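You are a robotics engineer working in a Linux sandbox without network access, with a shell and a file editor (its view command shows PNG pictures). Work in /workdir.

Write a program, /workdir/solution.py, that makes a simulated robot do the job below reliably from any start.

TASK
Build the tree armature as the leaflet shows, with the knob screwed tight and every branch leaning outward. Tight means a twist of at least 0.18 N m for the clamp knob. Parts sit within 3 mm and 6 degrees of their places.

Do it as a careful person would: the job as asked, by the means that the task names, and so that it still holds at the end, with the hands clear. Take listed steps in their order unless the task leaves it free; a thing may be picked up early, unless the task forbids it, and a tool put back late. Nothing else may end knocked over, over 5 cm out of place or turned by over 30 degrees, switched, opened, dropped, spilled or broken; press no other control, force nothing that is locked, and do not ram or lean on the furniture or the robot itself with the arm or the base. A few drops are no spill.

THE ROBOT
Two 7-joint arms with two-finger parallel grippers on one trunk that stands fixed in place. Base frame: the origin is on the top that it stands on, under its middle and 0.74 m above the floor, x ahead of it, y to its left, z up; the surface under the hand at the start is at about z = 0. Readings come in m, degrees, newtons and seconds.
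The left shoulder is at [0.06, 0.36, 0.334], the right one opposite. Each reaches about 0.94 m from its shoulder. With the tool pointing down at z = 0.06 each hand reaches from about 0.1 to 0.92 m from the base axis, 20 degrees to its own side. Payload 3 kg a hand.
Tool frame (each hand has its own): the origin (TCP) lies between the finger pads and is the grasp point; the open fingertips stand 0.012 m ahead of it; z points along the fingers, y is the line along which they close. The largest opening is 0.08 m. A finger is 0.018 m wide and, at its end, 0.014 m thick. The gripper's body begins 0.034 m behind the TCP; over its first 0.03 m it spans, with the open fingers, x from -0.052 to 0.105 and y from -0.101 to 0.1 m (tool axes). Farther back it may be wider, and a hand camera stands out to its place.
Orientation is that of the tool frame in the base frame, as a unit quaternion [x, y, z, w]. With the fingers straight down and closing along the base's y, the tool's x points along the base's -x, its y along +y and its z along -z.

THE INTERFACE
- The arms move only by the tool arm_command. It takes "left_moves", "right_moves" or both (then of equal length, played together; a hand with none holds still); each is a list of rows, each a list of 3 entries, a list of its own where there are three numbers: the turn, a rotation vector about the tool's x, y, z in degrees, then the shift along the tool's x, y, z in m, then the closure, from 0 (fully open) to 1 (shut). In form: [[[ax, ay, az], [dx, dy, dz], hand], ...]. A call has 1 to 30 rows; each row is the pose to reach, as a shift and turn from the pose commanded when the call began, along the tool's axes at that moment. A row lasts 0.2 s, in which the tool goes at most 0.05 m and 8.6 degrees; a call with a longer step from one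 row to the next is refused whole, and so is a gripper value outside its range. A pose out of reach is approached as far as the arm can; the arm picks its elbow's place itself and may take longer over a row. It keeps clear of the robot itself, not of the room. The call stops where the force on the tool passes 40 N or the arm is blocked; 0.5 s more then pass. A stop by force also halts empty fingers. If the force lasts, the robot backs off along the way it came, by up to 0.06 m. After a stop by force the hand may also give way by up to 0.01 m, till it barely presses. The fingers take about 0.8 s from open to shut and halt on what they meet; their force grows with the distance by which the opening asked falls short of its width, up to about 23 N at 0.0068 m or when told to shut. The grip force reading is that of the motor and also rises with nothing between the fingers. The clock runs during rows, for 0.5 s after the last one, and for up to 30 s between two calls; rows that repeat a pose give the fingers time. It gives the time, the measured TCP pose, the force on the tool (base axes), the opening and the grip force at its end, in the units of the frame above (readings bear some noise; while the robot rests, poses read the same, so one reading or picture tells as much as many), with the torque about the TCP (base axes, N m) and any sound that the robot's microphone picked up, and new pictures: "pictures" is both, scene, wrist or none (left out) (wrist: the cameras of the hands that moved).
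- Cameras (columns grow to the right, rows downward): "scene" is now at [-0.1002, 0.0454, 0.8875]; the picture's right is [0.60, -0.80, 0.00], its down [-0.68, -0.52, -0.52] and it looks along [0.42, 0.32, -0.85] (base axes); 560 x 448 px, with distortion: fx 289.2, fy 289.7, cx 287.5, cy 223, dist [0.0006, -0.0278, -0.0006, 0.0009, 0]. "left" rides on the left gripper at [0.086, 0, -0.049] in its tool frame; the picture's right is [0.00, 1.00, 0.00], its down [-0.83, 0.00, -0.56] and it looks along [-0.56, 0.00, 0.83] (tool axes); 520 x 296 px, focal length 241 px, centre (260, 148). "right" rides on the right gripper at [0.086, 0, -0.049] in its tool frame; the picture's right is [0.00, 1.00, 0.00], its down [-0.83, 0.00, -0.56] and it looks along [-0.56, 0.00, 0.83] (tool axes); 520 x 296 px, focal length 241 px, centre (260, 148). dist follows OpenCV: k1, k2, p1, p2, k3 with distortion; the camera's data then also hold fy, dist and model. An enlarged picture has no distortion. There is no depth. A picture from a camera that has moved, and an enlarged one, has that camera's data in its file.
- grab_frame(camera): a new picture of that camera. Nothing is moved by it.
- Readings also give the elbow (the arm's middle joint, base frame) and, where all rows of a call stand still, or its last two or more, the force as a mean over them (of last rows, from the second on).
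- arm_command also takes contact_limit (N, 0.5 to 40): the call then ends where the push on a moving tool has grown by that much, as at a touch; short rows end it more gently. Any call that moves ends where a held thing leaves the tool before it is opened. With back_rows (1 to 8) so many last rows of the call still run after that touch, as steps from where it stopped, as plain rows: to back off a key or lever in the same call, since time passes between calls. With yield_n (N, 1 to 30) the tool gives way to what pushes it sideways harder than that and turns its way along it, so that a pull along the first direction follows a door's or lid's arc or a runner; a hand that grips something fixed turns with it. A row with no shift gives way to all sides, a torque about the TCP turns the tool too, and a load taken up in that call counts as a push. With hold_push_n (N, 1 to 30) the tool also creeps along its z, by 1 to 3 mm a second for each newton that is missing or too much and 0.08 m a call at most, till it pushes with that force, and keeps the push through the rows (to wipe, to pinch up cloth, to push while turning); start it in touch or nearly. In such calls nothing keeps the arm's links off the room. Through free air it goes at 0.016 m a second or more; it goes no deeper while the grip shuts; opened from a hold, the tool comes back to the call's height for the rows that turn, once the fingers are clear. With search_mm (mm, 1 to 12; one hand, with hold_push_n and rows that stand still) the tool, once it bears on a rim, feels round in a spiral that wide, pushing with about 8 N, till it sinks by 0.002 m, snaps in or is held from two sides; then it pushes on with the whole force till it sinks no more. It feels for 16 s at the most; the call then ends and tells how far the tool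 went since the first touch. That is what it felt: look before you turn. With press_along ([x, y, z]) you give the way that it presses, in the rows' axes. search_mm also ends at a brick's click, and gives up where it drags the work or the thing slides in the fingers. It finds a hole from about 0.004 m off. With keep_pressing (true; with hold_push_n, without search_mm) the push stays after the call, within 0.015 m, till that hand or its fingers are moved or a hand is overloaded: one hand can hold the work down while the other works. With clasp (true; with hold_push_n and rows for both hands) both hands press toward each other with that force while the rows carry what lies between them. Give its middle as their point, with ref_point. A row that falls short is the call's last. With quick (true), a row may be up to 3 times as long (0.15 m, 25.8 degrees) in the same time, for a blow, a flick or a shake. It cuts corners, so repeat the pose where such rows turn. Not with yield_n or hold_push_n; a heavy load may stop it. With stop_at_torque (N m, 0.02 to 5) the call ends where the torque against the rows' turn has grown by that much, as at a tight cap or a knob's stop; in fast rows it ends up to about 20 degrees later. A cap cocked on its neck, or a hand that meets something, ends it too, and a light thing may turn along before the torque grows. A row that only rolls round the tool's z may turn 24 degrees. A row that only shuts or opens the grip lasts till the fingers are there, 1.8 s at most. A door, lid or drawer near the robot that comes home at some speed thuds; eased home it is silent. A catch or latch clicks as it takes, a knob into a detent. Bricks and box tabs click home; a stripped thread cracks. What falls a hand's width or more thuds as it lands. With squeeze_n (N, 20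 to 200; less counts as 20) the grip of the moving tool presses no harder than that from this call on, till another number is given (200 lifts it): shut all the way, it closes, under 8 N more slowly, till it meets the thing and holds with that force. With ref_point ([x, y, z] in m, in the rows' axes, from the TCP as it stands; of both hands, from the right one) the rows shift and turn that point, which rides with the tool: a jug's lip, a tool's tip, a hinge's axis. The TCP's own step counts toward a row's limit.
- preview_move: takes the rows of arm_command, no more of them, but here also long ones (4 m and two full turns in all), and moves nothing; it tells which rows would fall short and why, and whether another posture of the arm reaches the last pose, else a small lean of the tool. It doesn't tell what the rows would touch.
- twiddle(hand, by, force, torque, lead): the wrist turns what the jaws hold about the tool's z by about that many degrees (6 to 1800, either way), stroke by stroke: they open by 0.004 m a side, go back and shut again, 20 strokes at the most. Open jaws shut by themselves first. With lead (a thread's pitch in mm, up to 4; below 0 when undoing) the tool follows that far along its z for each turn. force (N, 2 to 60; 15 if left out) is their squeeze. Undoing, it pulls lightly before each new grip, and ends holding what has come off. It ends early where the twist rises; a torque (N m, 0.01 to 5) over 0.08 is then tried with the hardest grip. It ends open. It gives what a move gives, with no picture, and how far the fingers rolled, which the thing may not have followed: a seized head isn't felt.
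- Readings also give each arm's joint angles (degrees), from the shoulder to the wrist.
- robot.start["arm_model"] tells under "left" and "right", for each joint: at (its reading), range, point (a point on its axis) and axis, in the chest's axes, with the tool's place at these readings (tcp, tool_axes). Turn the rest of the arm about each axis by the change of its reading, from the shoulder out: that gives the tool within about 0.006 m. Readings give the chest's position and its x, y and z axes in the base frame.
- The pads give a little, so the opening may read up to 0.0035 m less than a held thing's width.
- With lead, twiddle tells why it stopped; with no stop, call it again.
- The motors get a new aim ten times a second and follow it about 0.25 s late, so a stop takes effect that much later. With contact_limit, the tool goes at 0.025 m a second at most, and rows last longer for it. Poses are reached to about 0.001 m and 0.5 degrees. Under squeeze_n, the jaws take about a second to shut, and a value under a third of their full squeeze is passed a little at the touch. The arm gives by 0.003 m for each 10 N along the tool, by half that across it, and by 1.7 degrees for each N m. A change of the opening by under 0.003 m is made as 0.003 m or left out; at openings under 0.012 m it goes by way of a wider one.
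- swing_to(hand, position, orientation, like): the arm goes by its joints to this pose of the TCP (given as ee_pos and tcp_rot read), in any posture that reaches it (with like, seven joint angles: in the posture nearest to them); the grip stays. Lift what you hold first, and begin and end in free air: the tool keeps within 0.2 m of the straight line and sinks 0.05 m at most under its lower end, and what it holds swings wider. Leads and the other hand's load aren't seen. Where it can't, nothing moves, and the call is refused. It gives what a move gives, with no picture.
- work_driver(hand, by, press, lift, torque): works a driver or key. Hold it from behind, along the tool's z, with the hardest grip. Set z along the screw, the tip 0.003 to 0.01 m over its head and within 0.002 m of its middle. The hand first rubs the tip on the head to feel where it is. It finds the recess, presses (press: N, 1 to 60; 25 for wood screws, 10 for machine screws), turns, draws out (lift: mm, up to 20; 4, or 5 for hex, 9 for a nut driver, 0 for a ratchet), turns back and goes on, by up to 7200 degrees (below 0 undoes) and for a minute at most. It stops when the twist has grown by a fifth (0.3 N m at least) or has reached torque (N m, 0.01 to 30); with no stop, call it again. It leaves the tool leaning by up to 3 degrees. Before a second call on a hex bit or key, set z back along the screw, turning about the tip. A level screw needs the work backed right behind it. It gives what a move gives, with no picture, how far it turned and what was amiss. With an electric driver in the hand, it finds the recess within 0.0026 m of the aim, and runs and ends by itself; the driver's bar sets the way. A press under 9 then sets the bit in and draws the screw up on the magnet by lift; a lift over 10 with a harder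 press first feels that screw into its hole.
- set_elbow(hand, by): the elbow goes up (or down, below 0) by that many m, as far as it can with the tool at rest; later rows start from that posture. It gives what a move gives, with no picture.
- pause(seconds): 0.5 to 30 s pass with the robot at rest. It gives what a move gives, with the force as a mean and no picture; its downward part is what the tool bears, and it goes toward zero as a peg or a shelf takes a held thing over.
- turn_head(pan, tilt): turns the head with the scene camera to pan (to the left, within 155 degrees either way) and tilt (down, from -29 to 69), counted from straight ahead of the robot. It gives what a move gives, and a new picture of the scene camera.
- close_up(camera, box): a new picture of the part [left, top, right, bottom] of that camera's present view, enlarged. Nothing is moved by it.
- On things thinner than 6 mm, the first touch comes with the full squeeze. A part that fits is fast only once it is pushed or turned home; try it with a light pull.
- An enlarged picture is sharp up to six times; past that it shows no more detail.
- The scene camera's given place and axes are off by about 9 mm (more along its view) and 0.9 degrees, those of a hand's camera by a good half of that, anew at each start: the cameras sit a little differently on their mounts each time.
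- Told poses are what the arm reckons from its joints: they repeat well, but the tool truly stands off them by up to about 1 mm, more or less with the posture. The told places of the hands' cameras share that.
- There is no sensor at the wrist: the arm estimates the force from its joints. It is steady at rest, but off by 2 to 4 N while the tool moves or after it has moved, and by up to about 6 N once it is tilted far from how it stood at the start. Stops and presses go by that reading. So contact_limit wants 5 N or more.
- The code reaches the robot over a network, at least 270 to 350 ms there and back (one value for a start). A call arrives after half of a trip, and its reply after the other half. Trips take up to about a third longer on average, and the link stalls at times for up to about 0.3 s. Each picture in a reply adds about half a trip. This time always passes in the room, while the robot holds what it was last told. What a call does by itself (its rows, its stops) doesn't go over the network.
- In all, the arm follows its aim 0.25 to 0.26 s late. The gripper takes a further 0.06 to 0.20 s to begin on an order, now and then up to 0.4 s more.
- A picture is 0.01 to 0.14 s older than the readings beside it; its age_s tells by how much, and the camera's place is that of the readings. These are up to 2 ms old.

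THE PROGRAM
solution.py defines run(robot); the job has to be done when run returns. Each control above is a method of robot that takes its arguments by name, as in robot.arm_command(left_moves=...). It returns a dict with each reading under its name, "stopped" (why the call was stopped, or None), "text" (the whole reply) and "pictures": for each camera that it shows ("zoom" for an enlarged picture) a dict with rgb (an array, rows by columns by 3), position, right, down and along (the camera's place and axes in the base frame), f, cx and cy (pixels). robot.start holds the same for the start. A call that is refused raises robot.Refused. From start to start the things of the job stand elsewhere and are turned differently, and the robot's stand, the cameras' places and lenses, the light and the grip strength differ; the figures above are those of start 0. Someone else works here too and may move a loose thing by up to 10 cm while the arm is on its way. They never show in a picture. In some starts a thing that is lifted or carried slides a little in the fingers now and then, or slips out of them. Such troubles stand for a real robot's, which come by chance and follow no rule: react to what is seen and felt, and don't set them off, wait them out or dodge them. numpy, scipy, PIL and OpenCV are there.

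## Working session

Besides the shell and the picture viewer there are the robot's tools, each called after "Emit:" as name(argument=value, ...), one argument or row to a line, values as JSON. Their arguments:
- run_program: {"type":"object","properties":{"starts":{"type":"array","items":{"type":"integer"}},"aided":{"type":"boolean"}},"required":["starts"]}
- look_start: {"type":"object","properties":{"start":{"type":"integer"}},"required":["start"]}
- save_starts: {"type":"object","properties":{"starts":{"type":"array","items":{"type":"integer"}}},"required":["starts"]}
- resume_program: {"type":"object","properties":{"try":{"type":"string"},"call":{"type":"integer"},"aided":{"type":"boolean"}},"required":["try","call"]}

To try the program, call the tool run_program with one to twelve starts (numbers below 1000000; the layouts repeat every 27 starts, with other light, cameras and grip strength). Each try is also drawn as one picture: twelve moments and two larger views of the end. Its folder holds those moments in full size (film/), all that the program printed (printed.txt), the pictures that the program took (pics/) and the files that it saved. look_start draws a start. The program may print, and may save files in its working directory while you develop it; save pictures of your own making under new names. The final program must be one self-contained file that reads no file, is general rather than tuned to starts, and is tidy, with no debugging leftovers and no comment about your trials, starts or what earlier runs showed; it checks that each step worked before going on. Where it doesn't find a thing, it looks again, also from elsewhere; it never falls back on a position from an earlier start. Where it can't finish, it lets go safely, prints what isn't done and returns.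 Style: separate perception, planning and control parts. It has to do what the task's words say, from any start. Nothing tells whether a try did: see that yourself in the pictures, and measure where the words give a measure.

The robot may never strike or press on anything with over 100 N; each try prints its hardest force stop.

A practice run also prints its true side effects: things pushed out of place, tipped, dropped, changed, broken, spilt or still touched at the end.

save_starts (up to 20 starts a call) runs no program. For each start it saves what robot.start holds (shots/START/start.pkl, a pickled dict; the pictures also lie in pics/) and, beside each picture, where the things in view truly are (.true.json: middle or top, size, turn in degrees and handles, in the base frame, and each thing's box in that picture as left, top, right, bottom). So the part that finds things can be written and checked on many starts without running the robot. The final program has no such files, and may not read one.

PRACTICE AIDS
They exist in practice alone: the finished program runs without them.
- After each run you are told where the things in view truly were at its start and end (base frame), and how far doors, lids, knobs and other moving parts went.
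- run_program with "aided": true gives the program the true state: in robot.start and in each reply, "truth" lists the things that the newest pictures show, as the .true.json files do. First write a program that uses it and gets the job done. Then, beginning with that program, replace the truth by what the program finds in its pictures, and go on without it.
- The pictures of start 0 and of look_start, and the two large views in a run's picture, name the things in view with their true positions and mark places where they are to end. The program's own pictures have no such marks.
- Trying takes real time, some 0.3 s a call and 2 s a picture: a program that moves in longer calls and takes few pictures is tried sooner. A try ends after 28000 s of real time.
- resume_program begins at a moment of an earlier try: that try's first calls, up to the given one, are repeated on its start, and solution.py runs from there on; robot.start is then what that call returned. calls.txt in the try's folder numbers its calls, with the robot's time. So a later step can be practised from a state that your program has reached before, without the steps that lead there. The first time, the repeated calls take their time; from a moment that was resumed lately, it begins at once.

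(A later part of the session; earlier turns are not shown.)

```bash
cd /workdir; cat src/d1_kinematics* src/d2_planner*
```

```text
# ------------------------------------------------------------------ planning

def angle_about(axis, u, v):
    """The angle that turns u towards v about the axis."""
    return np.arctan2(np.cross(u, v) @ axis, (u * v).sum(-1) - (u @ axis) * (v @ axis))


def two_angles(a, b, u, v, branch):
    """Angles about a and b such that turning u about b, then about a, gives v."""
    ab, normal = a @ b, np.cross(a, b)
    middle = (((v @ a) - ab * (u @ b))[:, None] * a + ((u @ b) - ab * (v @ a))[:, None] * b) / (1 - ab ** 2)
    with np.errstate(invalid='ignore'):
        middle += (branch * np.sqrt((u * u).sum(-1) - (middle * middle).sum(-1)))[:, None] * unit(normal)
    return angle_about(a, middle, v), angle_about(b, u, middle)


def rotate(rotations, vectors):
    return (rotations @ vectors[..., None])[..., 0]


class Kinematics:
    """An arm with a ball shoulder and crossing wrist axes. Joint angles are in degrees."""

    def __init__(self, start, side):
        model = start['arm_model'][side]
        chest = frame(1000 * np.array(start['chest position']), np.array(start['chest axes']).T)
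        axes = Rotation.from_matrix(np.array(model['tool_axes']).T).as_matrix()
        self.rest = np.array(model['at'], float)
        self.low, self.high = np.array(model['range'], float).T
        self.points = apply(chest, 1000 * np.array(model['point']))
        self.axes = unit(np.array(model['axis']) @ chest[:3, :3].T)
        self.tool = chest @ frame(1000 * np.array(model['tcp']), axes)
        self.shoulder = self.points[0]

    def forward(self, postures):
        """Joint points (n, 7, 3) and tool poses (n, 4, 4) of several postures."""
        angles = np.radians(np.atleast_2d(postures) - self.rest)
        poses = np.tile(np.eye(4), (len(angles), 1, 1))
        joints = []
        for axis, point, angle in zip(self.axes, self.points, angles.T):
            joints.append(poses[:, :3, :3] @ point + poses[:, :3, 3])
            poses[:, :3, :3] = poses[:, :3, :3] @ spin(axis, angle)
            poses[:, :3, 3] = joints[-1] - poses[:, :3, :3] @ point
        return np.stack(joints, 1), poses @ self.tool

    def postures(self, goal):
        """All postures that reach a tool pose, swept over the angle of the last joint."""
        a, (shoulder, _, _, elbow, wrist, _, flange) = self.axes, self.points
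        rolls = np.radians(np.arange(self.low[6], self.high[6], 2.0) - self.rest[6])
        q7, wrist_side, shoulder_side = (g.ravel() for g in np.meshgrid(rolls, (1, -1), (1, -1)))
        change = goal @ inverse(self.tool)
        whole = change[:3, :3] @ spin(a[6], -q7)
        reach = apply(change, flange) + whole @ (wrist - flange) - shoulder
        fore, upper = wrist - elbow, shoulder - elbow
        lengths = np.linalg.norm(fore), np.linalg.norm(upper)
        with np.errstate(invalid='ignore'):
            bend = np.arccos((fore @ fore + upper @ upper - (reach * reach).sum(-1)) / (2 * np.prod(lengths)))
        folded = angle_about(a[3], fore, upper)
        q4 = folded - np.sign(folded) * bend
        back = rotate(whole.transpose(0, 2, 1), -reach)
        q5, q6 = two_angles(a[4], a[5], back, spin(a[3], -q4) @ upper - fore, wrist_side)
        ball = whole @ (spin(a[3], q4) @ spin(a[4], q5) @ spin(a[5], q6)).transpose(0, 2, 1)
        q1, q2 = two_angles(a[0], a[1], np.tile(a[2], (len(q7), 1)), ball @ a[2], shoulder_side)
        last = (spin(a[0], q1) @ spin(a[1], q2)).transpose(0, 2, 1) @ ball
        q3 = angle_about(a[2], a[1], last @ a[1])
        found = np.degrees(np.c_[q1, q2, q3, q4, q5, q6, q7]) + self.rest
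        found = (found - self.low) % 360 + self.low
        return found[((found > self.low + 2) & (found < self.high - 2)).all(1)]

    def strain(self, postures):
        """How awkward postures are: near a joint's limit, twisted, or with the arm or the wrist straight."""
        margin = np.minimum(postures - self.low, self.high - postures)
        margin[:, 3] = np.minimum(2 * margin[:, 3], postures[:, 3] - 30)
        twist = (postures[:, 2] / 60) ** 2 + (postures[:, 4] / 70) ** 2 + np.maximum(1 - np.abs(postures[:, 5]) / 20, 0)
        return 2 * np.maximum(24 / np.maximum(margin, 0.5) - 1, 0).sum(1) + twist

    def stepping_stones(self, start, end, height):
        """Poses and postures that lead from one posture to another, each with the arm raised to a height."""
        for posture in np.linspace(start, end, 7)[:-1]:
            upright = np.r_[posture[0], 0, posture[2], 90, posture[4:]]
            postures = np.linspace(posture, upright, 20)
            poses = self.forward(postures)[1]
            index = np.argmax(np.minimum(poses[:, 2, 3], height))
            yield poses[index], postures[index]

    def roll_axis(self, tool):
        """The axis of the last joint, with the tool in this pose."""
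        return (tool @ inverse(self.tool))[:3, :3] @ self.axes[6]


TILTS = (0, 15, -15, 30, -30, 45, 60)
HOVER = 80
COST_LIMIT = 30
TRAVEL_HEIGHT = 305
LINK_RADIUS = 75
TABLE = Thing('table', Kind(Shape()), None, np.eye(4))
HEAD_POLE = np.array([(0, 0, z, 70) for z in range(0, 900, 80)])
HAND_BODY = np.array([*((x, y, -45, 11) for x in (-11, 11) for y in range(-90, 91, 12)),
                      *((0, y, z, 25) for y in range(-78, 79, 26) for z in (-65, -90)),
                      (87, 0, -49, 19), (55, 0, -75, 12), (-37, 0, -63, 16), (-37, 0, -80, 16),
                      (0, 0, -135, 50), (0, 0, -200, 55)])
FINGER = ((4, 8), (10, 8), (4, 0), (10, 0), (11, -8), (4, -12), (15, -16), (19, -24), (6, -24), (22, -30))


def placed(pose, balls):
    return np.c_[apply(pose, balls[:, :3]), balls[:, 3]]


def hand_balls(tool, opening):
    """Balls (centre and radius) that fill a gripper with its fingers, camera and wrist."""
    fingers = [(x, side * (opening / 2 + out), z, 4) for side in (1, -1) for out, z in FINGER for x in (-5, 5)]
    return placed(tool, np.vstack([fingers, HAND_BODY]))


def link_balls(kinematics, postures):
    """Balls along the upper arm and the forearm, for each posture."""
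    joints = kinematics.forward(postures)[0]
    spans = [(0, 3, 0.5), (0, 3, 1), (3, 4, 0.25), (3, 4, 0.5), (3, 4, 0.75), (3, 4, 1)]
    centres = np.stack([joints[:, a] + (joints[:, b] - joints[:, a]) * share for a, b, share in spans], 1)
    return np.dstack([centres, np.full(centres.shape[:2], LINK_RADIUS)])


def base_balls(kinematics):
    x, y, z = kinematics.shoulder
    return np.array([(x, y, 50, 95), (x, y, 130, 78), (x, y, 220, 85), (x, y, z, 130)])


def ball_gaps(balls, others):
    """How far each ball is from the nearest of the other balls."""
    return (np.linalg.norm(balls[:, None, :3] - others[:, :3], axis=2) - others[:, 3]).min(1) - balls[:, 3]


def thing_gaps(balls, things):
    """How far each ball is from the nearest of the things."""
    gaps = np.full(len(balls), np.inf)
    for thing in things:
        near = np.linalg.norm(balls[:, :3] - thing.middle, axis=1) < thing.shape.radius + balls[:, 3] + 30
        if near.any():
            gaps[near] = np.minimum(gaps[near], thing.gap(balls[near, :3]))
    return gaps - balls[:, 3]


def lowest(balls):
    return (balls[:, 2] - balls[:, 3]).min()


def crowding(gap, wanted):
    return np.where(gap > 0, 4 * np.maximum(1 - gap / wanted, 0) ** 2, np.inf)


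def table_grid(xs, ys):
    return level(np.array(list(itertools.product(xs, ys))), 0.0)


def outline_of(points):
    return cv2.convexHull(np.array(points, np.float32)[:, :2].round(1))[:, 0].astype(float)


def footprint(thing):
    """Points along a thing's outline, just above the table."""
    hull = outline_of(thing.corners)
    sides = [np.linspace(a, b, int(np.linalg.norm(b - a) / 12) + 2) for a, b in zip(hull, np.roll(hull, 1, 0))]
    return level(np.vstack(sides), 8)


def turned(seat, step, span=360):
    return [turn(Z, angle) @ seat for angle in range(0, span, step)]


def rough_grips(rod):
    """Grips from above, anywhere along a rod and however it leans. It will turn in them."""
    spine, width = apply(rod.pose, rod.kind.inside), rod.kind.grips[0].width
    grips = []
    for point, way in zip(spine, np.gradient(spine, axis=0)):
        yaw, cost = np.degrees(np.arctan2(way[1], way[0])), np.linalg.norm(point - rod.middle) / 15
        for side, height in itertools.product((0, 180), (3, 15 - width / 2)):
            pose = inverse(rod.pose) @ pointing_down(*point + height * Z, yaw + side)
            grips.append(Grip(pose, 1.15 * width, cost + height / 4, width + 17))
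    return grips


class Step:
    """A part's way onto its carrier.

    `seats` are its possible final poses in the carrier's frame. It can first touch at
    `entry` above the seat, is sighted from `view` above that and let go at `release`.
    A camera that would look across the post takes its sight from `aside` farther out.
    If the step is `rough`, it doesn't matter how the part is gripped or how it ends.
    """

    def __init__(self, part, carrier, seats, entry, view, release=0, aside=0, rough=False):
        self.part, self.carrier, self.seats, self.rough = part, carrier, seats, rough
        self.entry, self.hover, self.release, self.aside = entry, entry + view, release, aside

    def pose(self, seat, height):
        return self.carrier.pose @ raised(seat, height)

    def sighting(self, seat, grip):
        return self.pose(seat, self.hover) @ shift(x=self.aside * max(-grip.pose[0, 0], 0)) @ grip.pose

    def is_done(self):
        """Whether the part sits in a seat. Its turn counts only where the square fit leaves a choice."""
        errors = (inverse(self.pose(seat, 0)) @ self.part.pose for seat in self.seats)
        return any(np.linalg.norm(error[:3, 3]) < 3 and lean(error) < 6
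                   and (self.part.kind.symmetry <= 90 or abs(heading(error)) < 20) for error in errors)

    def landings(self):
        """Where the part may end if it slips over its place: in a seat, or caught on the post's shoulder."""
        seats = self.seats[:4]
        if self.carrier.kind is POST:
            seats += turned(shift(z=141), 15, self.part.kind.symmetry)
        return [self.carrier.pose @ seat for seat in seats]


def assembly_steps(scene):
    """The leaflet's steps in their order. Each is worked out once the one before it is done."""
    def onto_post(part, height, seats=None):
        release = max(0, 127 - height - part.kind.grips[0].pose[2, 3])
        return Step(part, scene.post, seats or turned(shift(z=height), 90), 153 - height, 50, release)

    yield Step(scene.post, scene.board, turned(shift(z=25), 90), 20, 30)
    for ring, height in zip(scene.rings, (24, 40, 56)):
        yield onto_post(ring, height)
    yield onto_post(scene.lower_hub, 72)
    yield onto_post(scene.spacer, 92)
    crosswise = [seat for seat in turned(shift(z=122), 90) if abs((scene.post.pose @ seat)[1, 0]) > 0.7]
    yield onto_post(scene.upper_hub, 122, crosswise)
    yield Step(scene.knob, scene.post, turned(shift(z=149.4), 30), 3.6, 40)
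    for branches, hub, radius in ((scene.long_branches, scene.lower_hub, 43),
                                  (scene.short_branches, scene.upper_hub, 26)):
        for branch, angle in zip(branches, (0, 180, 90, 270)):
            yield Step(branch, hub, [turn(Z, angle) @ shift(radius, 0, 3)], 17, 30, aside=radius - 10)


class Route:
    """A hand's way down to a goal: from a lookout at the travelling height by way of a hover."""

    def __init__(self, hand, goal=None, hover=None):
        self.hand, self.goal, self.hover = hand, goal, hover
        self.cost, self.lookout, self.posture, self.grip = np.inf, None, None, None


class Planner:
    """Chooses hands, grips and postures that are within reach and clear of everything."""

    def __init__(self, scene, hands):
        self.scene, self.hands, self.failed, self.fence = scene, hands, [], (-np.inf, np.inf)
        self.parking, self.surroundings = {}, {hand: HEAD_POLE for hand in hands}
        for hand in hands:
            x, y, _ = hand.kinematics.shoulder
            self.parking[hand] = self.station(hand, pointing_down(x + 290, y + (280 if y > 0 else 30), 340, 180))
        for hand, other in itertools.permutations(hands):
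            parked = self.parking[other]
            self.surroundings[hand] = np.vstack([HEAD_POLE, base_balls(other.kinematics), hand_balls(parked.goal, 80),
                                                 link_balls(other.kinematics, parked.posture)[0]])

    def fence_in(self):
        """Notes the strip of table that the job's things take up; beside it stand other things."""
        across = np.concatenate([thing.corners[:, 1] for thing in self.scene.known()])
        self.fence = across.min() - 40, across.max() + 40

    def aloof(self, position):
        """The position moved out to a distance from the shoulders that leaves the arms room."""
        for hand in self.hands:
            outward = (position - hand.kinematics.shoulder) * (1, 1, 0)
            position = position + unit(outward) * max(0, 320 - np.linalg.norm(outward))
        return position

    def lookout(self, hand, pose, posture, hang):
        """The pose from which a hand travels: high up, with the wrist turned away from its limits."""
        arm, hang = hand.kinematics, max(hang, pose[2, 3] - lowest(hand_balls(pose, 80)))
        position = self.aloof(np.r_[pose[:2, 3], max(pose[2, 3], TRAVEL_HEIGHT + hang)])
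        easing = np.clip(posture[6], arm.low[6] + 60, arm.high[6] - 60) - posture[6]
        return frame(position) @ turn(Z, easing * arm.roll_axis(pose)[2]) @ frame(rotation=pose[:3, :3])

    def stance(self, hand, pose, opening, things, before=None):
        """The cost of a tool pose, and the best posture for it that is akin to the one before."""
        arm, robot, balls = hand.kinematics, self.surroundings[hand], hand_balls(pose, opening)
        cost = 2.5 * crowding(ball_gaps(balls, np.vstack([robot, base_balls(arm)])).min(), 30)
        cost += crowding(thing_gaps(balls, things).min(), 10)
        if np.isinf(cost) or lowest(balls) < 1 or not len(postures := arm.postures(pose)):
            return np.inf, None
        across = balls[balls[:, 2] < 150, 1]
        cost += (np.abs(across - np.clip(across, *self.fence)).max(initial=0) / 40) ** 2
        strain = arm.strain(postures) + (0 if before is None else (((postures - before) / 150) ** 2).sum(1))
        order = strain.argsort()[:30]
        links = link_balls(arm, postures[order]).reshape(-1, 4)
        gaps = np.minimum(ball_gaps(links, robot), thing_gaps(links, things)).reshape(len(order), -1).min(1)
        strain = strain[order] + crowding(gaps, 40)
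        return cost + strain.min() / 2, postures[order[strain.argmin()]]

    def route(self, hand, goal, hover, opening, part=None, hang=0):
        """Rates the way to a tool pose and picks the posture to begin it with."""
        route, things = Route(hand, goal, hover), self.scene.known(part)
        total = sum(COST_LIMIT for failed in self.failed if failed.hand is hand
                    and np.abs(difference(failed.goal, goal)).max() < 10)

        def way():
            yield from (goal, hover)
            route.lookout = self.lookout(hand, hover, route.posture, hang)
            yield from (hover @ nudge(difference(hover, route.lookout) / 2), route.lookout)

        for pose in way():
            cost, route.posture = self.stance(hand, pose, opening, things, route.posture)
            total += cost
            if np.isinf(total):
                break
        route.cost = float(total)
        return route

    def station(self, hand, pose):
        return self.route(hand, pose, pose, 80, hand.load)

    def reluctance(self, hand):
        """The price of using a hand that is parked or loaded."""
        return 2 * hand.is_near(self.parking[hand].goal) + 8 * (hand.load is not None)

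    def overlooking(self, point, yaw):
        """The best route to a pose from which a camera looks down on a point from one side."""
        pose = pointing_down(*point[:2], TRAVEL_HEIGHT + 15, yaw) @ shift(x=50) @ turn(Y, 15)
        pose[:3, 3] = self.aloof(np.minimum(pose[:3, 3], (520, np.inf, np.inf)))
        routes = [self.station(hand, pose) for hand in self.hands]
        return min(routes, key=lambda route: route.cost + self.reluctance(route.hand))

    def placing(self, hand, grip, step):
        """The best seat for a part that is held by this grip, and the route to it."""
        routes = [self.route(hand, step.pose(seat, step.release) @ grip.pose, step.sighting(seat, grip),
                             grip.opening, step.part, grip.pose[2, 3]) for seat in step.seats]
        return min(zip(step.seats, routes), key=lambda pair: pair[1].cost, default=(None, Route(hand)))

    def is_clear(self, goal, hover, opening):
        """Whether a hand can go straight from a hover to a goal without brushing anything."""
        balls = hand_balls(goal, opening)
        rise = np.r_[hover[:3, 3] - goal[:3, 3], 0]
        swept = np.vstack([balls + share * rise for share in (0, 0.12, 0.25, 0.4, 0.6)])
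        return lowest(balls) > 1 and thing_gaps(swept, self.scene.known()).min() > -1

    def picking(self, part, onward=None, tilts=TILTS, least=COST_LIMIT, rough=False):
        """The best route to a grip on a part, or None; `onward` rates what a hand then has to do."""
        grips = rough_grips(part) if rough else part.kind.grips
        grips = [grip.variant(tilt, narrow) for grip in grips for tilt in tilts for narrow in (False, True)]
        best = None
        for grip in sorted(grips, key=lambda grip: grip.cost):
            goal = part.pose @ grip.pose
            hover = frame(HOVER * unit(Z - goal[2, 1] * goal[:3, 1])) @ goal
            if grip.cost > least or lean(goal) < 115 or not self.is_clear(goal, hover, grip.opening):
                continue
            for hand in self.hands:
                route = self.route(hand, goal, hover, grip.opening, part)
                route.grip = grip
                cost = grip.cost + route.cost + 10 * goal[2, 1] ** 2 + 1.5 * (not hand.is_near(hover))
                if cost < least and onward:
                    cost += onward(hand, grip)
                if cost < least:
                    best, least = route, cost
        return best

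    def delivering(self, step):
        """The best seat for a step's part as it is held now, and the route to it."""
        hand = step.part.carrier
        return self.placing(hand, Grip(inverse(step.part.local), hand.opening), step)

    def carrying(self, step):
        """Rates a hand and a grip by how well they bring a step's part to its seat."""
        return lambda hand, grip: self.placing(hand, grip, step)[1].cost

    def dragging(self):
        """How to drag the board to where both arms reach it well: its lane, its shift and the
        parts in the way. None if there is nothing to be gained."""
        board, (left, right) = self.scene.board, (hand.kinematics.shoulder for hand in self.hands)
        outlines = {thing: footprint(thing) for thing in self.scene.known(board) if not thing.carrier}
        shifts = table_grid(range(-260, 261, 10), range(-260, 261, 10))
        cramped = 400 - np.linalg.norm((board.pose[:3, 3] + shifts - left)[:, :2], axis=1)
        stretched = np.linalg.norm((board.pose[:3, 3] + shifts - right)[:, :2], axis=1) - 730
        costs = (np.maximum([cramped, stretched], 0) ** 2).sum(0) / 30 ** 2 + (shifts ** 2).sum(1) / 180 ** 2
        best, least = None, costs[len(costs) // 2] - 2
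        for cost, offset in sorted(zip(costs, shifts), key=first):
            if cost > least:
                break
            swept = Shape().prism(outline_of([*board.corners, *(board.corners + offset)]), 0, 20, edges=())
            lane, in_the_way = Thing('lane', Kind(swept), None, np.eye(4)), []
            for thing, points in outlines.items():
                if lane.gap(points).min() < min(12, board.gap(points).min() - 0.5):
                    in_the_way.append(thing)
                    cost += 1.3 if thing.kind.grips else np.inf
                else:
                    cost += (max(25 - board.gap(points - offset).min(), 0) / 18) ** 2
            if cost < least:
                best, least = (lane, offset, in_the_way), cost
        return best

    def pushing(self, hand, grip, offset):
        """Rates a grip for dragging the board. Along the pads, the socket would slide."""
        board = self.scene.board
        goal = frame(offset) @ board.pose @ grip.pose
        sliding = (unit(offset) @ goal[:3, 0]) ** 2
        return self.route(hand, goal, raised(goal, HOVER), grip.opening, board).cost + 3 * sliding

    def setting_down(self, part, *keep_clear, rough=False):
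        """The step that puts a part on a free place among the job's things; if rough, to topple there."""
        spots = table_grid(range(160, 521, 20), range(0, 721, 20))
        room = np.min([thing.gap(spots + 8 * Z) for thing in [*self.scene.known(part), *keep_clear]], axis=0)
        room = np.minimum(room - part.shape.radius, 60)
        for hand in self.hands:
            room = np.minimum(room, np.linalg.norm((spots - hand.kinematics.shoulder)[:, :2], axis=1) / 3 - 50)
        pose = part.likely[0] if part.carrier in self.hands else part.pose
        rest = raised(pose, -apply(pose, part.shape.corners)[:, 2].min()) if rough else part.kind.resting(pose)
        rest = shift(*-apply(rest, part.shape.middle)[:2]) @ rest
        worth, seats = room - np.linalg.norm(spots - part.middle, axis=1) / (90 if rough else 30), []
        for _ in range(4):
            best = spots[worth.argmax()]
            if room[worth.argmax()] > 10:
                seats += [frame(best) @ seat for seat in turned(rest, 90 if lean(rest) < 45 else 45)]
            worth[np.linalg.norm(spots - best, axis=1) < 120] = -np.inf
        return Step(part, TABLE, seats, 0, HOVER, release=8, rough=rough)

    def relaying(self, part, onward):
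        """The step that lays a part down anew, such that it can then be gripped for its way onward."""
        anywhere = self.setting_down(part)
        for least in (18, COST_LIMIT) if self.picking(part, self.carrying(anywhere)) else ():
            for seat in anywhere.seats:
                step, pose, part.pose = Step(part, TABLE, [seat], 0, HOVER, release=8), part.pose, seat
                handy = self.picking(part, onward, least=least)
                part.pose = pose
                if handy and self.picking(part, self.carrying(step)):
                    return step
        return None

    def freeing(self, rod):
        """The step that takes a rod out of an awkward place, by any grip."""
        step = self.setting_down(rod, rough=True)
        return step if self.picking(rod, self.carrying(step), rough=True) else None

    def clearing(self, part):
        """The step that moves the nearest loose neighbour of a part to a free place."""
        loose = [thing for thing in self.scene.small_parts if thing.carrier is None and thing is not part]
        for thing in sorted(loose, key=lambda thing: distance(thing.pose, part.pose)):
            if distance(thing.pose, part.pose) < 200:
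                step = self.setting_down(thing, part)
                if self.picking(thing, self.carrying(step)):
                    return step
        return None
```

```bash
cd /workdir; cat src/e_control* src/f_job*
```

```text
# ------------------------------------------------------------------- control

class Trouble(Exception):
    """Something didn't go as planned."""


class Blocked(Trouble):
    """An arm has met something, or the end of its reach."""


class Link:
    """The connection to the robot, with its latest readings. A refusal is told like a stop."""

    REFUSED = 'the call was refused'

    def __init__(self, robot):
        self.robot, self.reading = robot, robot.start

    def call(self, control, **arguments):
        try:
            reply = getattr(self.robot, control)(**arguments)
        except self.robot.Refused:
            reply = dict(self.robot.pause(seconds=0.5), stopped=self.REFUSED)
        if 'left_ee_pos' in reply:
            self.reading = reply
        return reply


class Hand:
    """One arm with its gripper and camera. `aim` is the pose that it was last told to reach."""

    def __init__(self, link, side):
        self.link, self.side = link, side
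        self.kinematics = Kinematics(link.reading, side)
        self.camera = Camera(link.reading['pictures'][side], self.pose)
        self.aim, self.asked_opening = self.pose, 80
        self.load, self.load_width = None, 0

    @property
    def pose(self):
        position, rotation = (self.link.reading[self.side + name] for name in ('_ee_pos', '_tcp_rot'))
        return frame(1000 * np.array(position), Rotation.from_quat(rotation).as_matrix())

    @property
    def opening(self):
        return 1000 * self.link.reading[self.side + '_grip_width']

    @property
    def posture(self):
        return np.array(self.link.reading[self.side + '_joint angles'])

    @property
    def hang(self):
        """How far the load hangs below the fingers."""
        return self.pose[2, 3] - self.load.corners[:, 2].min() if self.load else 0

    def is_near(self, pose, reach=60, angle=35):
        away = difference(self.pose, pose)
        return np.linalg.norm(away[:3]) < reach and np.linalg.norm(away[3:]) < angle

    def order(self, control, goal, **arguments):
        """Calls a control that is to end at a goal, and gives the reason if it was stopped."""
        stopped = self.link.call(control, **arguments).get('stopped')
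        self.aim = goal if not stopped and self.is_near(goal, 3.5, 2) else self.pose
        if self.load and self.opening < self.load_width - 4:
            part, self.load = self.load, None
            part.lose()
            raise Trouble(f'the {part.name} has slipped out of the {self.side} hand')
        return stopped

    def rows(self, path):
        steps = [difference(self.aim, pose) for pose in path]
        rows = [[step[3:].tolist(), (step[:3] / 1000).tolist(), 1 - self.asked_opening / 80] for step in steps]
        return {self.side + '_moves': rows}

    def can_follow(self, path):
        return 'fall short' not in self.link.call('preview_move', **self.rows(path))['text']

    def play(self, path, **options):
        return self.order('arm_command', path[-1], **self.rows(path), **options)

    def line(self, goal, stride):
        move = difference(self.aim, goal)
        count = int(max(np.linalg.norm(move[:3]) / stride, np.linalg.norm(move[3:]) / 7)) + 1
        return [self.aim @ nudge(move * share) for share in np.linspace(0, 1, min(count, 28) + 1)[1:]]

    def glide(self, goal, reach=5, angle=3):
        """Goes straight through free air, and comes to rest near the goal."""
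        stopped = self.play(self.line(goal, 35) + [goal] * 2)
        if stopped or not self.is_near(goal, reach, angle):
            raise Blocked(f'the {self.side} hand did not get through: {stopped or "out of reach"}')

    def feel(self, goal, force=8):
        """Goes slowly, till it is there or meets something."""
        return self.play(self.line(goal, 5) + [goal], contact_limit=force)

    def hop(self, goal, posture):
        """Goes by the joints, and tells whether it could."""
        stopped = self.order('swing_to', goal, hand=self.side, position=(goal[:3, 3] / 1000).tolist(),
                             orientation=Rotation.from_matrix(goal[:3, :3]).as_quat().tolist(), like=posture.tolist())
        if stopped not in (None, Link.REFUSED):
            raise Blocked(f'the {self.side} arm did not get through: {stopped}')
        return not stopped

    def swing(self, goal, posture):
        """Travels with the tool kept high: with the elbow up, or in small hops if the arm is tangled."""
        if abs(self.posture[2]) > 30:
            self.order('set_elbow', self.aim, hand=self.side, by=0.3)
        if self.pose[2, 3] - self.hang > TRAVEL_HEIGHT - 40 and self.hop(goal, posture):
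            return True
        for stone in self.kinematics.stepping_stones(self.posture, posture, TRAVEL_HEIGHT + 30 + self.hang):
            self.hop(*stone)
        return self.hop(goal, posture)

    def set_jaws(self, opening):
        self.asked_opening = float(min(opening, 80))
        self.play([self.aim] * 3)

    def grasp(self, part, width):
        """Shuts the jaws. They hold the part if they have met something of its width."""
        self.set_jaws(0)
        if abs(self.opening + 1 - width) > 3.5:
            part.lose()
            raise Trouble(f'the grip missed the {part.name}')
        part.missed_at, part.likely, part.views = [], [part.pose], []
        part.hand_to(self)
        self.load, self.load_width = part, self.opening

    def release(self, carrier, seat):
        """Leaves the load in a seat, and draws the fingers back and up."""
        part, self.load = self.load, None
        part.carrier, part.local = carrier, seat
        self.set_jaws(Grip(self.pose, self.opening + 1).opening)
        if lean(self.aim) < 145:
            self.glide(self.aim @ shift(z=-20))
        self.glide(raised(self.aim, HOVER))

    def back_off(self):
        """Frees empty fingers of whatever they have shut on, and rises from among the things."""
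        if not self.load and self.asked_opening == 0:
            self.set_jaws(self.opening + 15)
        if self.pose[2, 3] < TRAVEL_HEIGHT - 50:
            self.glide(raised(self.pose, HOVER), HOVER, 30)

    def screw(self, degrees, lead, torque):
        """Turns what is between the jaws clockwise, and tells whether it reached the torque."""
        stopped = self.order('twiddle', self.aim, hand=self.side, by=degrees, lead=lead, torque=torque)
        self.aim, self.asked_opening = self.pose, self.opening
        return 'torque asked' in (stopped or '')

    def look(self, points=None):
        """Takes a picture without distortion, enlarged round the points if any are given."""
        reply = self.link.call('close_up', camera=self.side, box=self.camera.box(self.pose, points))
        if 'zoom' not in reply.get('pictures', ()):
            raise Trouble(f'the {self.side} camera gave no picture')
        return View(reply['pictures']['zoom'], self.camera, self.pose, self.opening)


# ----------------------------------------------------------------------- job

STATIONS = [('right', 370, 40, -90), ('right', 370, 40, 180), ('right', 370, 40, 0),
            ('left', 400, 430, 90), ('left', 400, 430, 180), ('left', 400, 430, -90), ('left', 400, 430, 0)]
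MORE_STATIONS = [('left', 330, 600, 90), ('left', 330, 600, 0), ('left', 450, 250, 180), ('left', 450, 250, 0),
                 ('right', 300, 100, 0), ('right', 300, -60, 180), ('right', 450, -60, 180)]
SIDES = (180, 60, 300, 0, 120, 240)
TRIES, TIME_LIMIT = 7, 2800
AIMING_OFFSETS = [(0, 0), (0, 0), (1.2, 0), (-1.2, 0), (0, 1.2), (0, -1.2), (2.4, 0), (-2.4, 0), (0, 2.4), (0, -2.4)]
THREAD_LEAD, KNOB_TORQUE, KNOB_HOME = 1.25, 0.3, 142


class Job:
    """Builds the armature step by step, and looks whether each step has worked."""

    def __init__(self, robot):
        self.link = Link(robot)
        self.hands = {side: Hand(self.link, side) for side in ('left', 'right')}
        self.scene = Scene()
        self.planner = Planner(self.scene, list(self.hands.values()))
        self.done, self.knob_is_tight = [], False

    @property
    def is_late(self):
        return self.link.reading['clock'] > TIME_LIMIT

    # Getting about

    def follow(self, route):
        """Brings a hand to a route's hover, and tells whether the arm could do so and go on."""
        hand = route.hand
        if np.isinf(route.cost):
            return False
        try:
            near = hand.is_near(route.hover, angle=12)
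            if not near:
                hand.glide(self.planner.lookout(hand, hand.pose, hand.posture, hand.hang), 130, 180)
                near = hand.swing(route.lookout, route.posture)
            if near and hand.can_follow([route.hover, route.goal, route.hover, route.lookout]):
                hand.glide(route.hover)
                return True
        except Blocked:
            self.planner.failed.append(route)
            raise
        self.planner.failed.append(route)
        return False

    def travel(self, route):
        """Follows a route with the other hand out of the way."""
        for hand, parking in self.planner.parking.items():
            if hand is not route.hand and not hand.is_near(parking.goal, 10, 10) and not self.follow(parking):
                raise Trouble(f'the {hand.side} hand does not get out of the way')
        return self.follow(route)

    def attempt(self, action, *arguments):
        """Repeats an action after a trouble, a few times at most."""
        for number in range(1, TRIES + 1):
            try:
                for hand in self.hands.values() if number > 1 else ():
                    hand.back_off()
                return action(*arguments)
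            except Trouble as trouble:
                if number == TRIES or (number > 1 and self.is_late):
                    raise
                print(f'Trying again: {trouble}')

    # Looking

    def stations(self, places):
        for side, x, y, yaw in places:
            yield self.planner.station(self.hands[side], pointing_down(x, y, 320, yaw))

    def survey(self):
        views = [route.hand.look() for route in self.stations(STATIONS) if self.travel(route)]
        self.scene.calibrate(views)
        self.search(views, MORE_STATIONS)
        self.planner.fence_in()

    def search(self, views=(), places=STATIONS + MORE_STATIONS):
        """Looks round where a thing was missed, then from one place after another, till none is missing."""
        views, missing = list(views), self.scene.missing
        nearby = (self.planner.overlooking(thing.missed_at[0][:3, 3], yaw)
                  for thing in missing() if thing.missed_at for yaw in SIDES)
        for route in itertools.chain(nearby, self.stations(places)) if missing() else ():
            if self.travel(route):
                views.append(route.hand.look())
                if len(views) < 7 or len(views) % 3 == 0:
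                    self.scene.find(views, 0.7 if len(views) < 4 else 0.6)
            if not missing() or self.is_late:
                break
        self.scene.find(views, 0.5)
        if self.scene.leaflet in missing():
            self.scene.things.remove(self.scene.leaflet)
        if missing():
            raise Trouble('not found: ' + ', '.join(thing.name for thing in missing()))

    def sight(self, hand, thing, focus=None):
        """Finds a thing exactly, from the one on the table upwards. Tells whether it was seen."""
        scene, root = self.scene, thing.root
        view = hand.look(root.corners)
        if scene.shows(view, root) and not scene.verify(view, root):
            root.lose()
            return False
        if thing is root:
            return True
        view = hand.look(thing.corners if focus is None else focus)
        if thing is not scene.post and thing.rides_on(scene.post):
            scene.verify(view, scene.post)
        return scene.verify(view, thing)

    def sight_load(self, hand):
        """Measures how the part sits in the fingers."""
        if not self.scene.refit(hand.look(hand.load.corners), hand.load, HELD_SLACK, hand.pose):
            print(f'The {hand.load.name} is not seen clearly in the fingers')

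    # Handling parts

    def reach(self, part, onward=None, tilts=TILTS, rough=False):
        """Brings a hand down round a part, after a close look at it."""
        seen = False
        for _ in range(8):
            self.search()
            route = self.planner.picking(part, onward, tilts, rough=rough)
            if route is None:
                self.make_room(part, onward)
            elif seen and route.hand.is_near(route.hover, 15):
                break
            seen = route is not None and self.travel(route)
            if seen:
                route.hand.set_jaws(route.grip.opening)
                if not self.sight(route.hand, part):
                    self.miss(part)
                seen = part.pose is not None
        else:
            raise Trouble(f'the {part.name} is not seen clearly')
        hand = route.hand
        if hand.asked_opening != route.grip.opening:
            hand.set_jaws(route.grip.opening)
        hand.glide(route.hover)
        hand.feel(route.goal)
        if not hand.is_near(route.goal, 2.5, 2):
            self.planner.failed.append(route)
            self.miss(part)
            raise Trouble(f'the fingers did not get round the {part.name}')
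        return route

    def holds(self, part):
        return part.carrier in self.hands.values()

    def done_parts(self):
        return [step.part for step in self.done]

    def miss(self, part):
        """Has a part looked for anew, unless it is built in already."""
        if part not in self.done_parts():
            part.lose()

    def make_room(self, part, onward):
        """Moves a part that has no usable grip, or else a neighbour of it."""
        loose = part.carrier is None and part.kind is not BOARD
        step = self.planner.relaying(part, onward) if loose else None
        if step is None and loose and part not in self.scene.small_parts:
            step = self.planner.freeing(part)
        step = step or self.planner.clearing(part)
        if step is None or self.is_late:
            self.planner.failed.clear()
            self.miss(part)
            raise Trouble(f'the {part.name} is out of reach')
        self.set_down(step)

    def fetch(self, step):
        """Lifts a step's part, unless it is held already, and brings it over a seat."""
        part = step.part
        if not self.holds(part):
            self.empty_hands()
            route = self.reach(part, self.planner.carrying(step), rough=step.rough)
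            route.hand.grasp(part, route.grip.width)
            part.likely += step.landings()
            route.hand.glide(raised(route.goal, HOVER))
        self.search()
        for _ in range(4):
            seat, route = self.planner.delivering(step)
            if self.travel(route):
                return route.hand, seat
        raise Trouble(f'there is no way for the {part.name} to its place')

    def set_down(self, step):
        hand, seat = self.fetch(step)
        hand.feel(step.pose(seat, -2) @ inverse(step.part.local))
        hand.release(None, seat)
        if step.rough:
            step.part.lose()

    def empty_hands(self):
        """Puts down what a hand still holds, neatly if the grip allows it."""
        for hand in self.hands.values():
            if hand.load:
                step = self.planner.setting_down(hand.load)
                if self.planner.delivering(step)[1].cost > COST_LIMIT:
                    step = self.planner.setting_down(hand.load, rough=True)
                self.set_down(step)

    def insert(self, hand, step, seat, offset):
        """Lowers the held part onto its seat, and tells whether it went on.

        Where it stops on the rim, that height tells its distance from the camera better than a picture,
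        or how far it has slid down the fingers.
        """
        def tool(height):
            return step.pose(seat, height) @ shift(*offset) @ inverse(part.local)

        part = step.part
        hand.glide(tool(step.hover))
        hand.feel(tool(step.release or -4))
        height = difference(step.pose(seat, 0), part.pose)[2]
        if height < step.release + min(9, step.entry - 1):
            return True
        error = step.entry - 1 - height
        way = unit(part.pose[:3, 3] - (hand.pose @ hand.camera.mount)[:3, 3]) if error > -8 else hand.pose[:3, 2]
        if -30 < error < 8 and abs(error) > 1.5 and way[2] < -0.5:
            part.pose = frame(way / way[2] * error) @ part.pose
        hand.glide(raised(hand.pose, max(step.hover - height, 20)))
        return False

    # The steps

    def place_board(self):
        """Drags the board to where both hands can work over it."""
        board = self.scene.board
        self.empty_hands()
        for _ in range(8):
            self.search()
            drag = self.planner.dragging()
            if drag is None:
                return
            lane, offset, in_the_way = drag
            if in_the_way:
                self.set_down(self.planner.setting_down(in_the_way[0], lane))
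                continue
            start = board.pose
            route = self.reach(board, lambda hand, grip: self.planner.pushing(hand, grip, offset))
            hand = route.hand
            hand.grasp(board, route.grip.width)
            if distance(start, board.pose) < 8:
                hand.feel(frame(offset) @ hand.aim, 25)
            hand.release(None, board.pose)
            self.sight(hand, board)

    def mount(self, step):
        """Puts a step's part in its seat, and makes sure that it is there."""
        part = step.part
        for offset in AIMING_OFFSETS:
            self.search()
            if not self.holds(part) and step.is_done():
                part.hand_to(step.carrier)
                return
            if self.holds(part) and self.planner.delivering(step)[1].cost > COST_LIMIT:
                self.empty_hands()
            hand, seat = self.fetch(step)
            mouth = [(x, y, z) for x, y in rectangle(50, 50) for z in (-30, 5)]
            self.sight(hand, step.carrier, apply(step.pose(seat, step.entry), mouth))
            if step.carrier.pose is not None:
                self.sight_load(hand)
                if self.insert(hand, step, seat, offset):
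                    hand.release(step.carrier, seat)
                    if not (self.sight(hand, part) and step.is_done()):
                        part.lose()
        self.empty_hands()
        part.lose()
        raise Trouble(f'the {part.name} does not go on')

    def tighten(self):
        """Screws the knob down till the twist rises, and looks whether it is home."""
        knob = self.scene.knob
        hand = self.reach(knob, tilts=(0,)).hand
        height = hand.pose[2, 3]
        stiff = any(hand.screw(600, THREAD_LEAD, KNOB_TORQUE) for _ in range(10))
        knob.local = shift(z=KNOB_HOME if stiff else max(KNOB_HOME, knob.local[2, 3] + hand.pose[2, 3] - height))
        hand.glide(raised(hand.pose, HOVER))
        self.sight(hand, knob)
        if not stiff or knob.local[2, 3] > KNOB_HOME + 3:
            raise Trouble('the knob is not tight')
        self.knob_is_tight = True

    def inspect(self):
        """Looks at the branches from all sides, and puts back any that is not in its place."""
        scene = self.scene
        doubtful = [step for step in self.done if step.part in scene.branches]
        for yaw in SIDES:
            self.search()
            route = self.planner.overlooking(scene.board.middle, yaw)
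            if doubtful and self.travel(route) and self.sight(route.hand, scene.post):
                view = route.hand.look(np.vstack([step.part.corners for step in doubtful]))
                doubtful = [step for step in doubtful if not (scene.verify(view, step.part) and step.is_done())]
        for step in doubtful:
            self.done.remove(step)
            step.part.lose()
            self.attempt(self.mount, step)
            self.done.append(step)

    def build(self):
        self.attempt(self.survey)
        self.attempt(self.place_board)
        put_off = []
        for step in itertools.chain(assembly_steps(self.scene), put_off):
            try:
                self.attempt(self.mount, step)
            except Trouble:
                if step in put_off or step.part not in self.scene.branches:
                    raise
                put_off.append(step)
                continue
            self.done.append(step)
            if step.part is self.scene.knob:
                self.attempt(self.tighten)
        self.attempt(self.inspect)

    def withdraw(self):
        """Lets go of everything, and takes both hands clear."""
        self.scene.things = self.scene.known()
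        self.empty_hands()
        for hand, parking in self.planner.parking.items():
            hand.back_off()
            self.follow(parking)

    def left_to_do(self):
        scene = self.scene
        parts = [scene.post, *scene.small_parts, *scene.branches]
        tasks = [f'fit the {part.name}' for part in parts if part not in self.done_parts()]
        return tasks + ['tighten the knob'] * (not self.knob_is_tight)


def run(robot):
    job = Job(robot)
    for phase in (job.build, lambda: job.attempt(job.withdraw)):
        try:
            phase()
        except Trouble as trouble:
            print(f'Giving up: {trouble}')
    print('Not done: ' + ', '.join(job.left_to_do()) if job.left_to_do() else 'The armature is built.')
```

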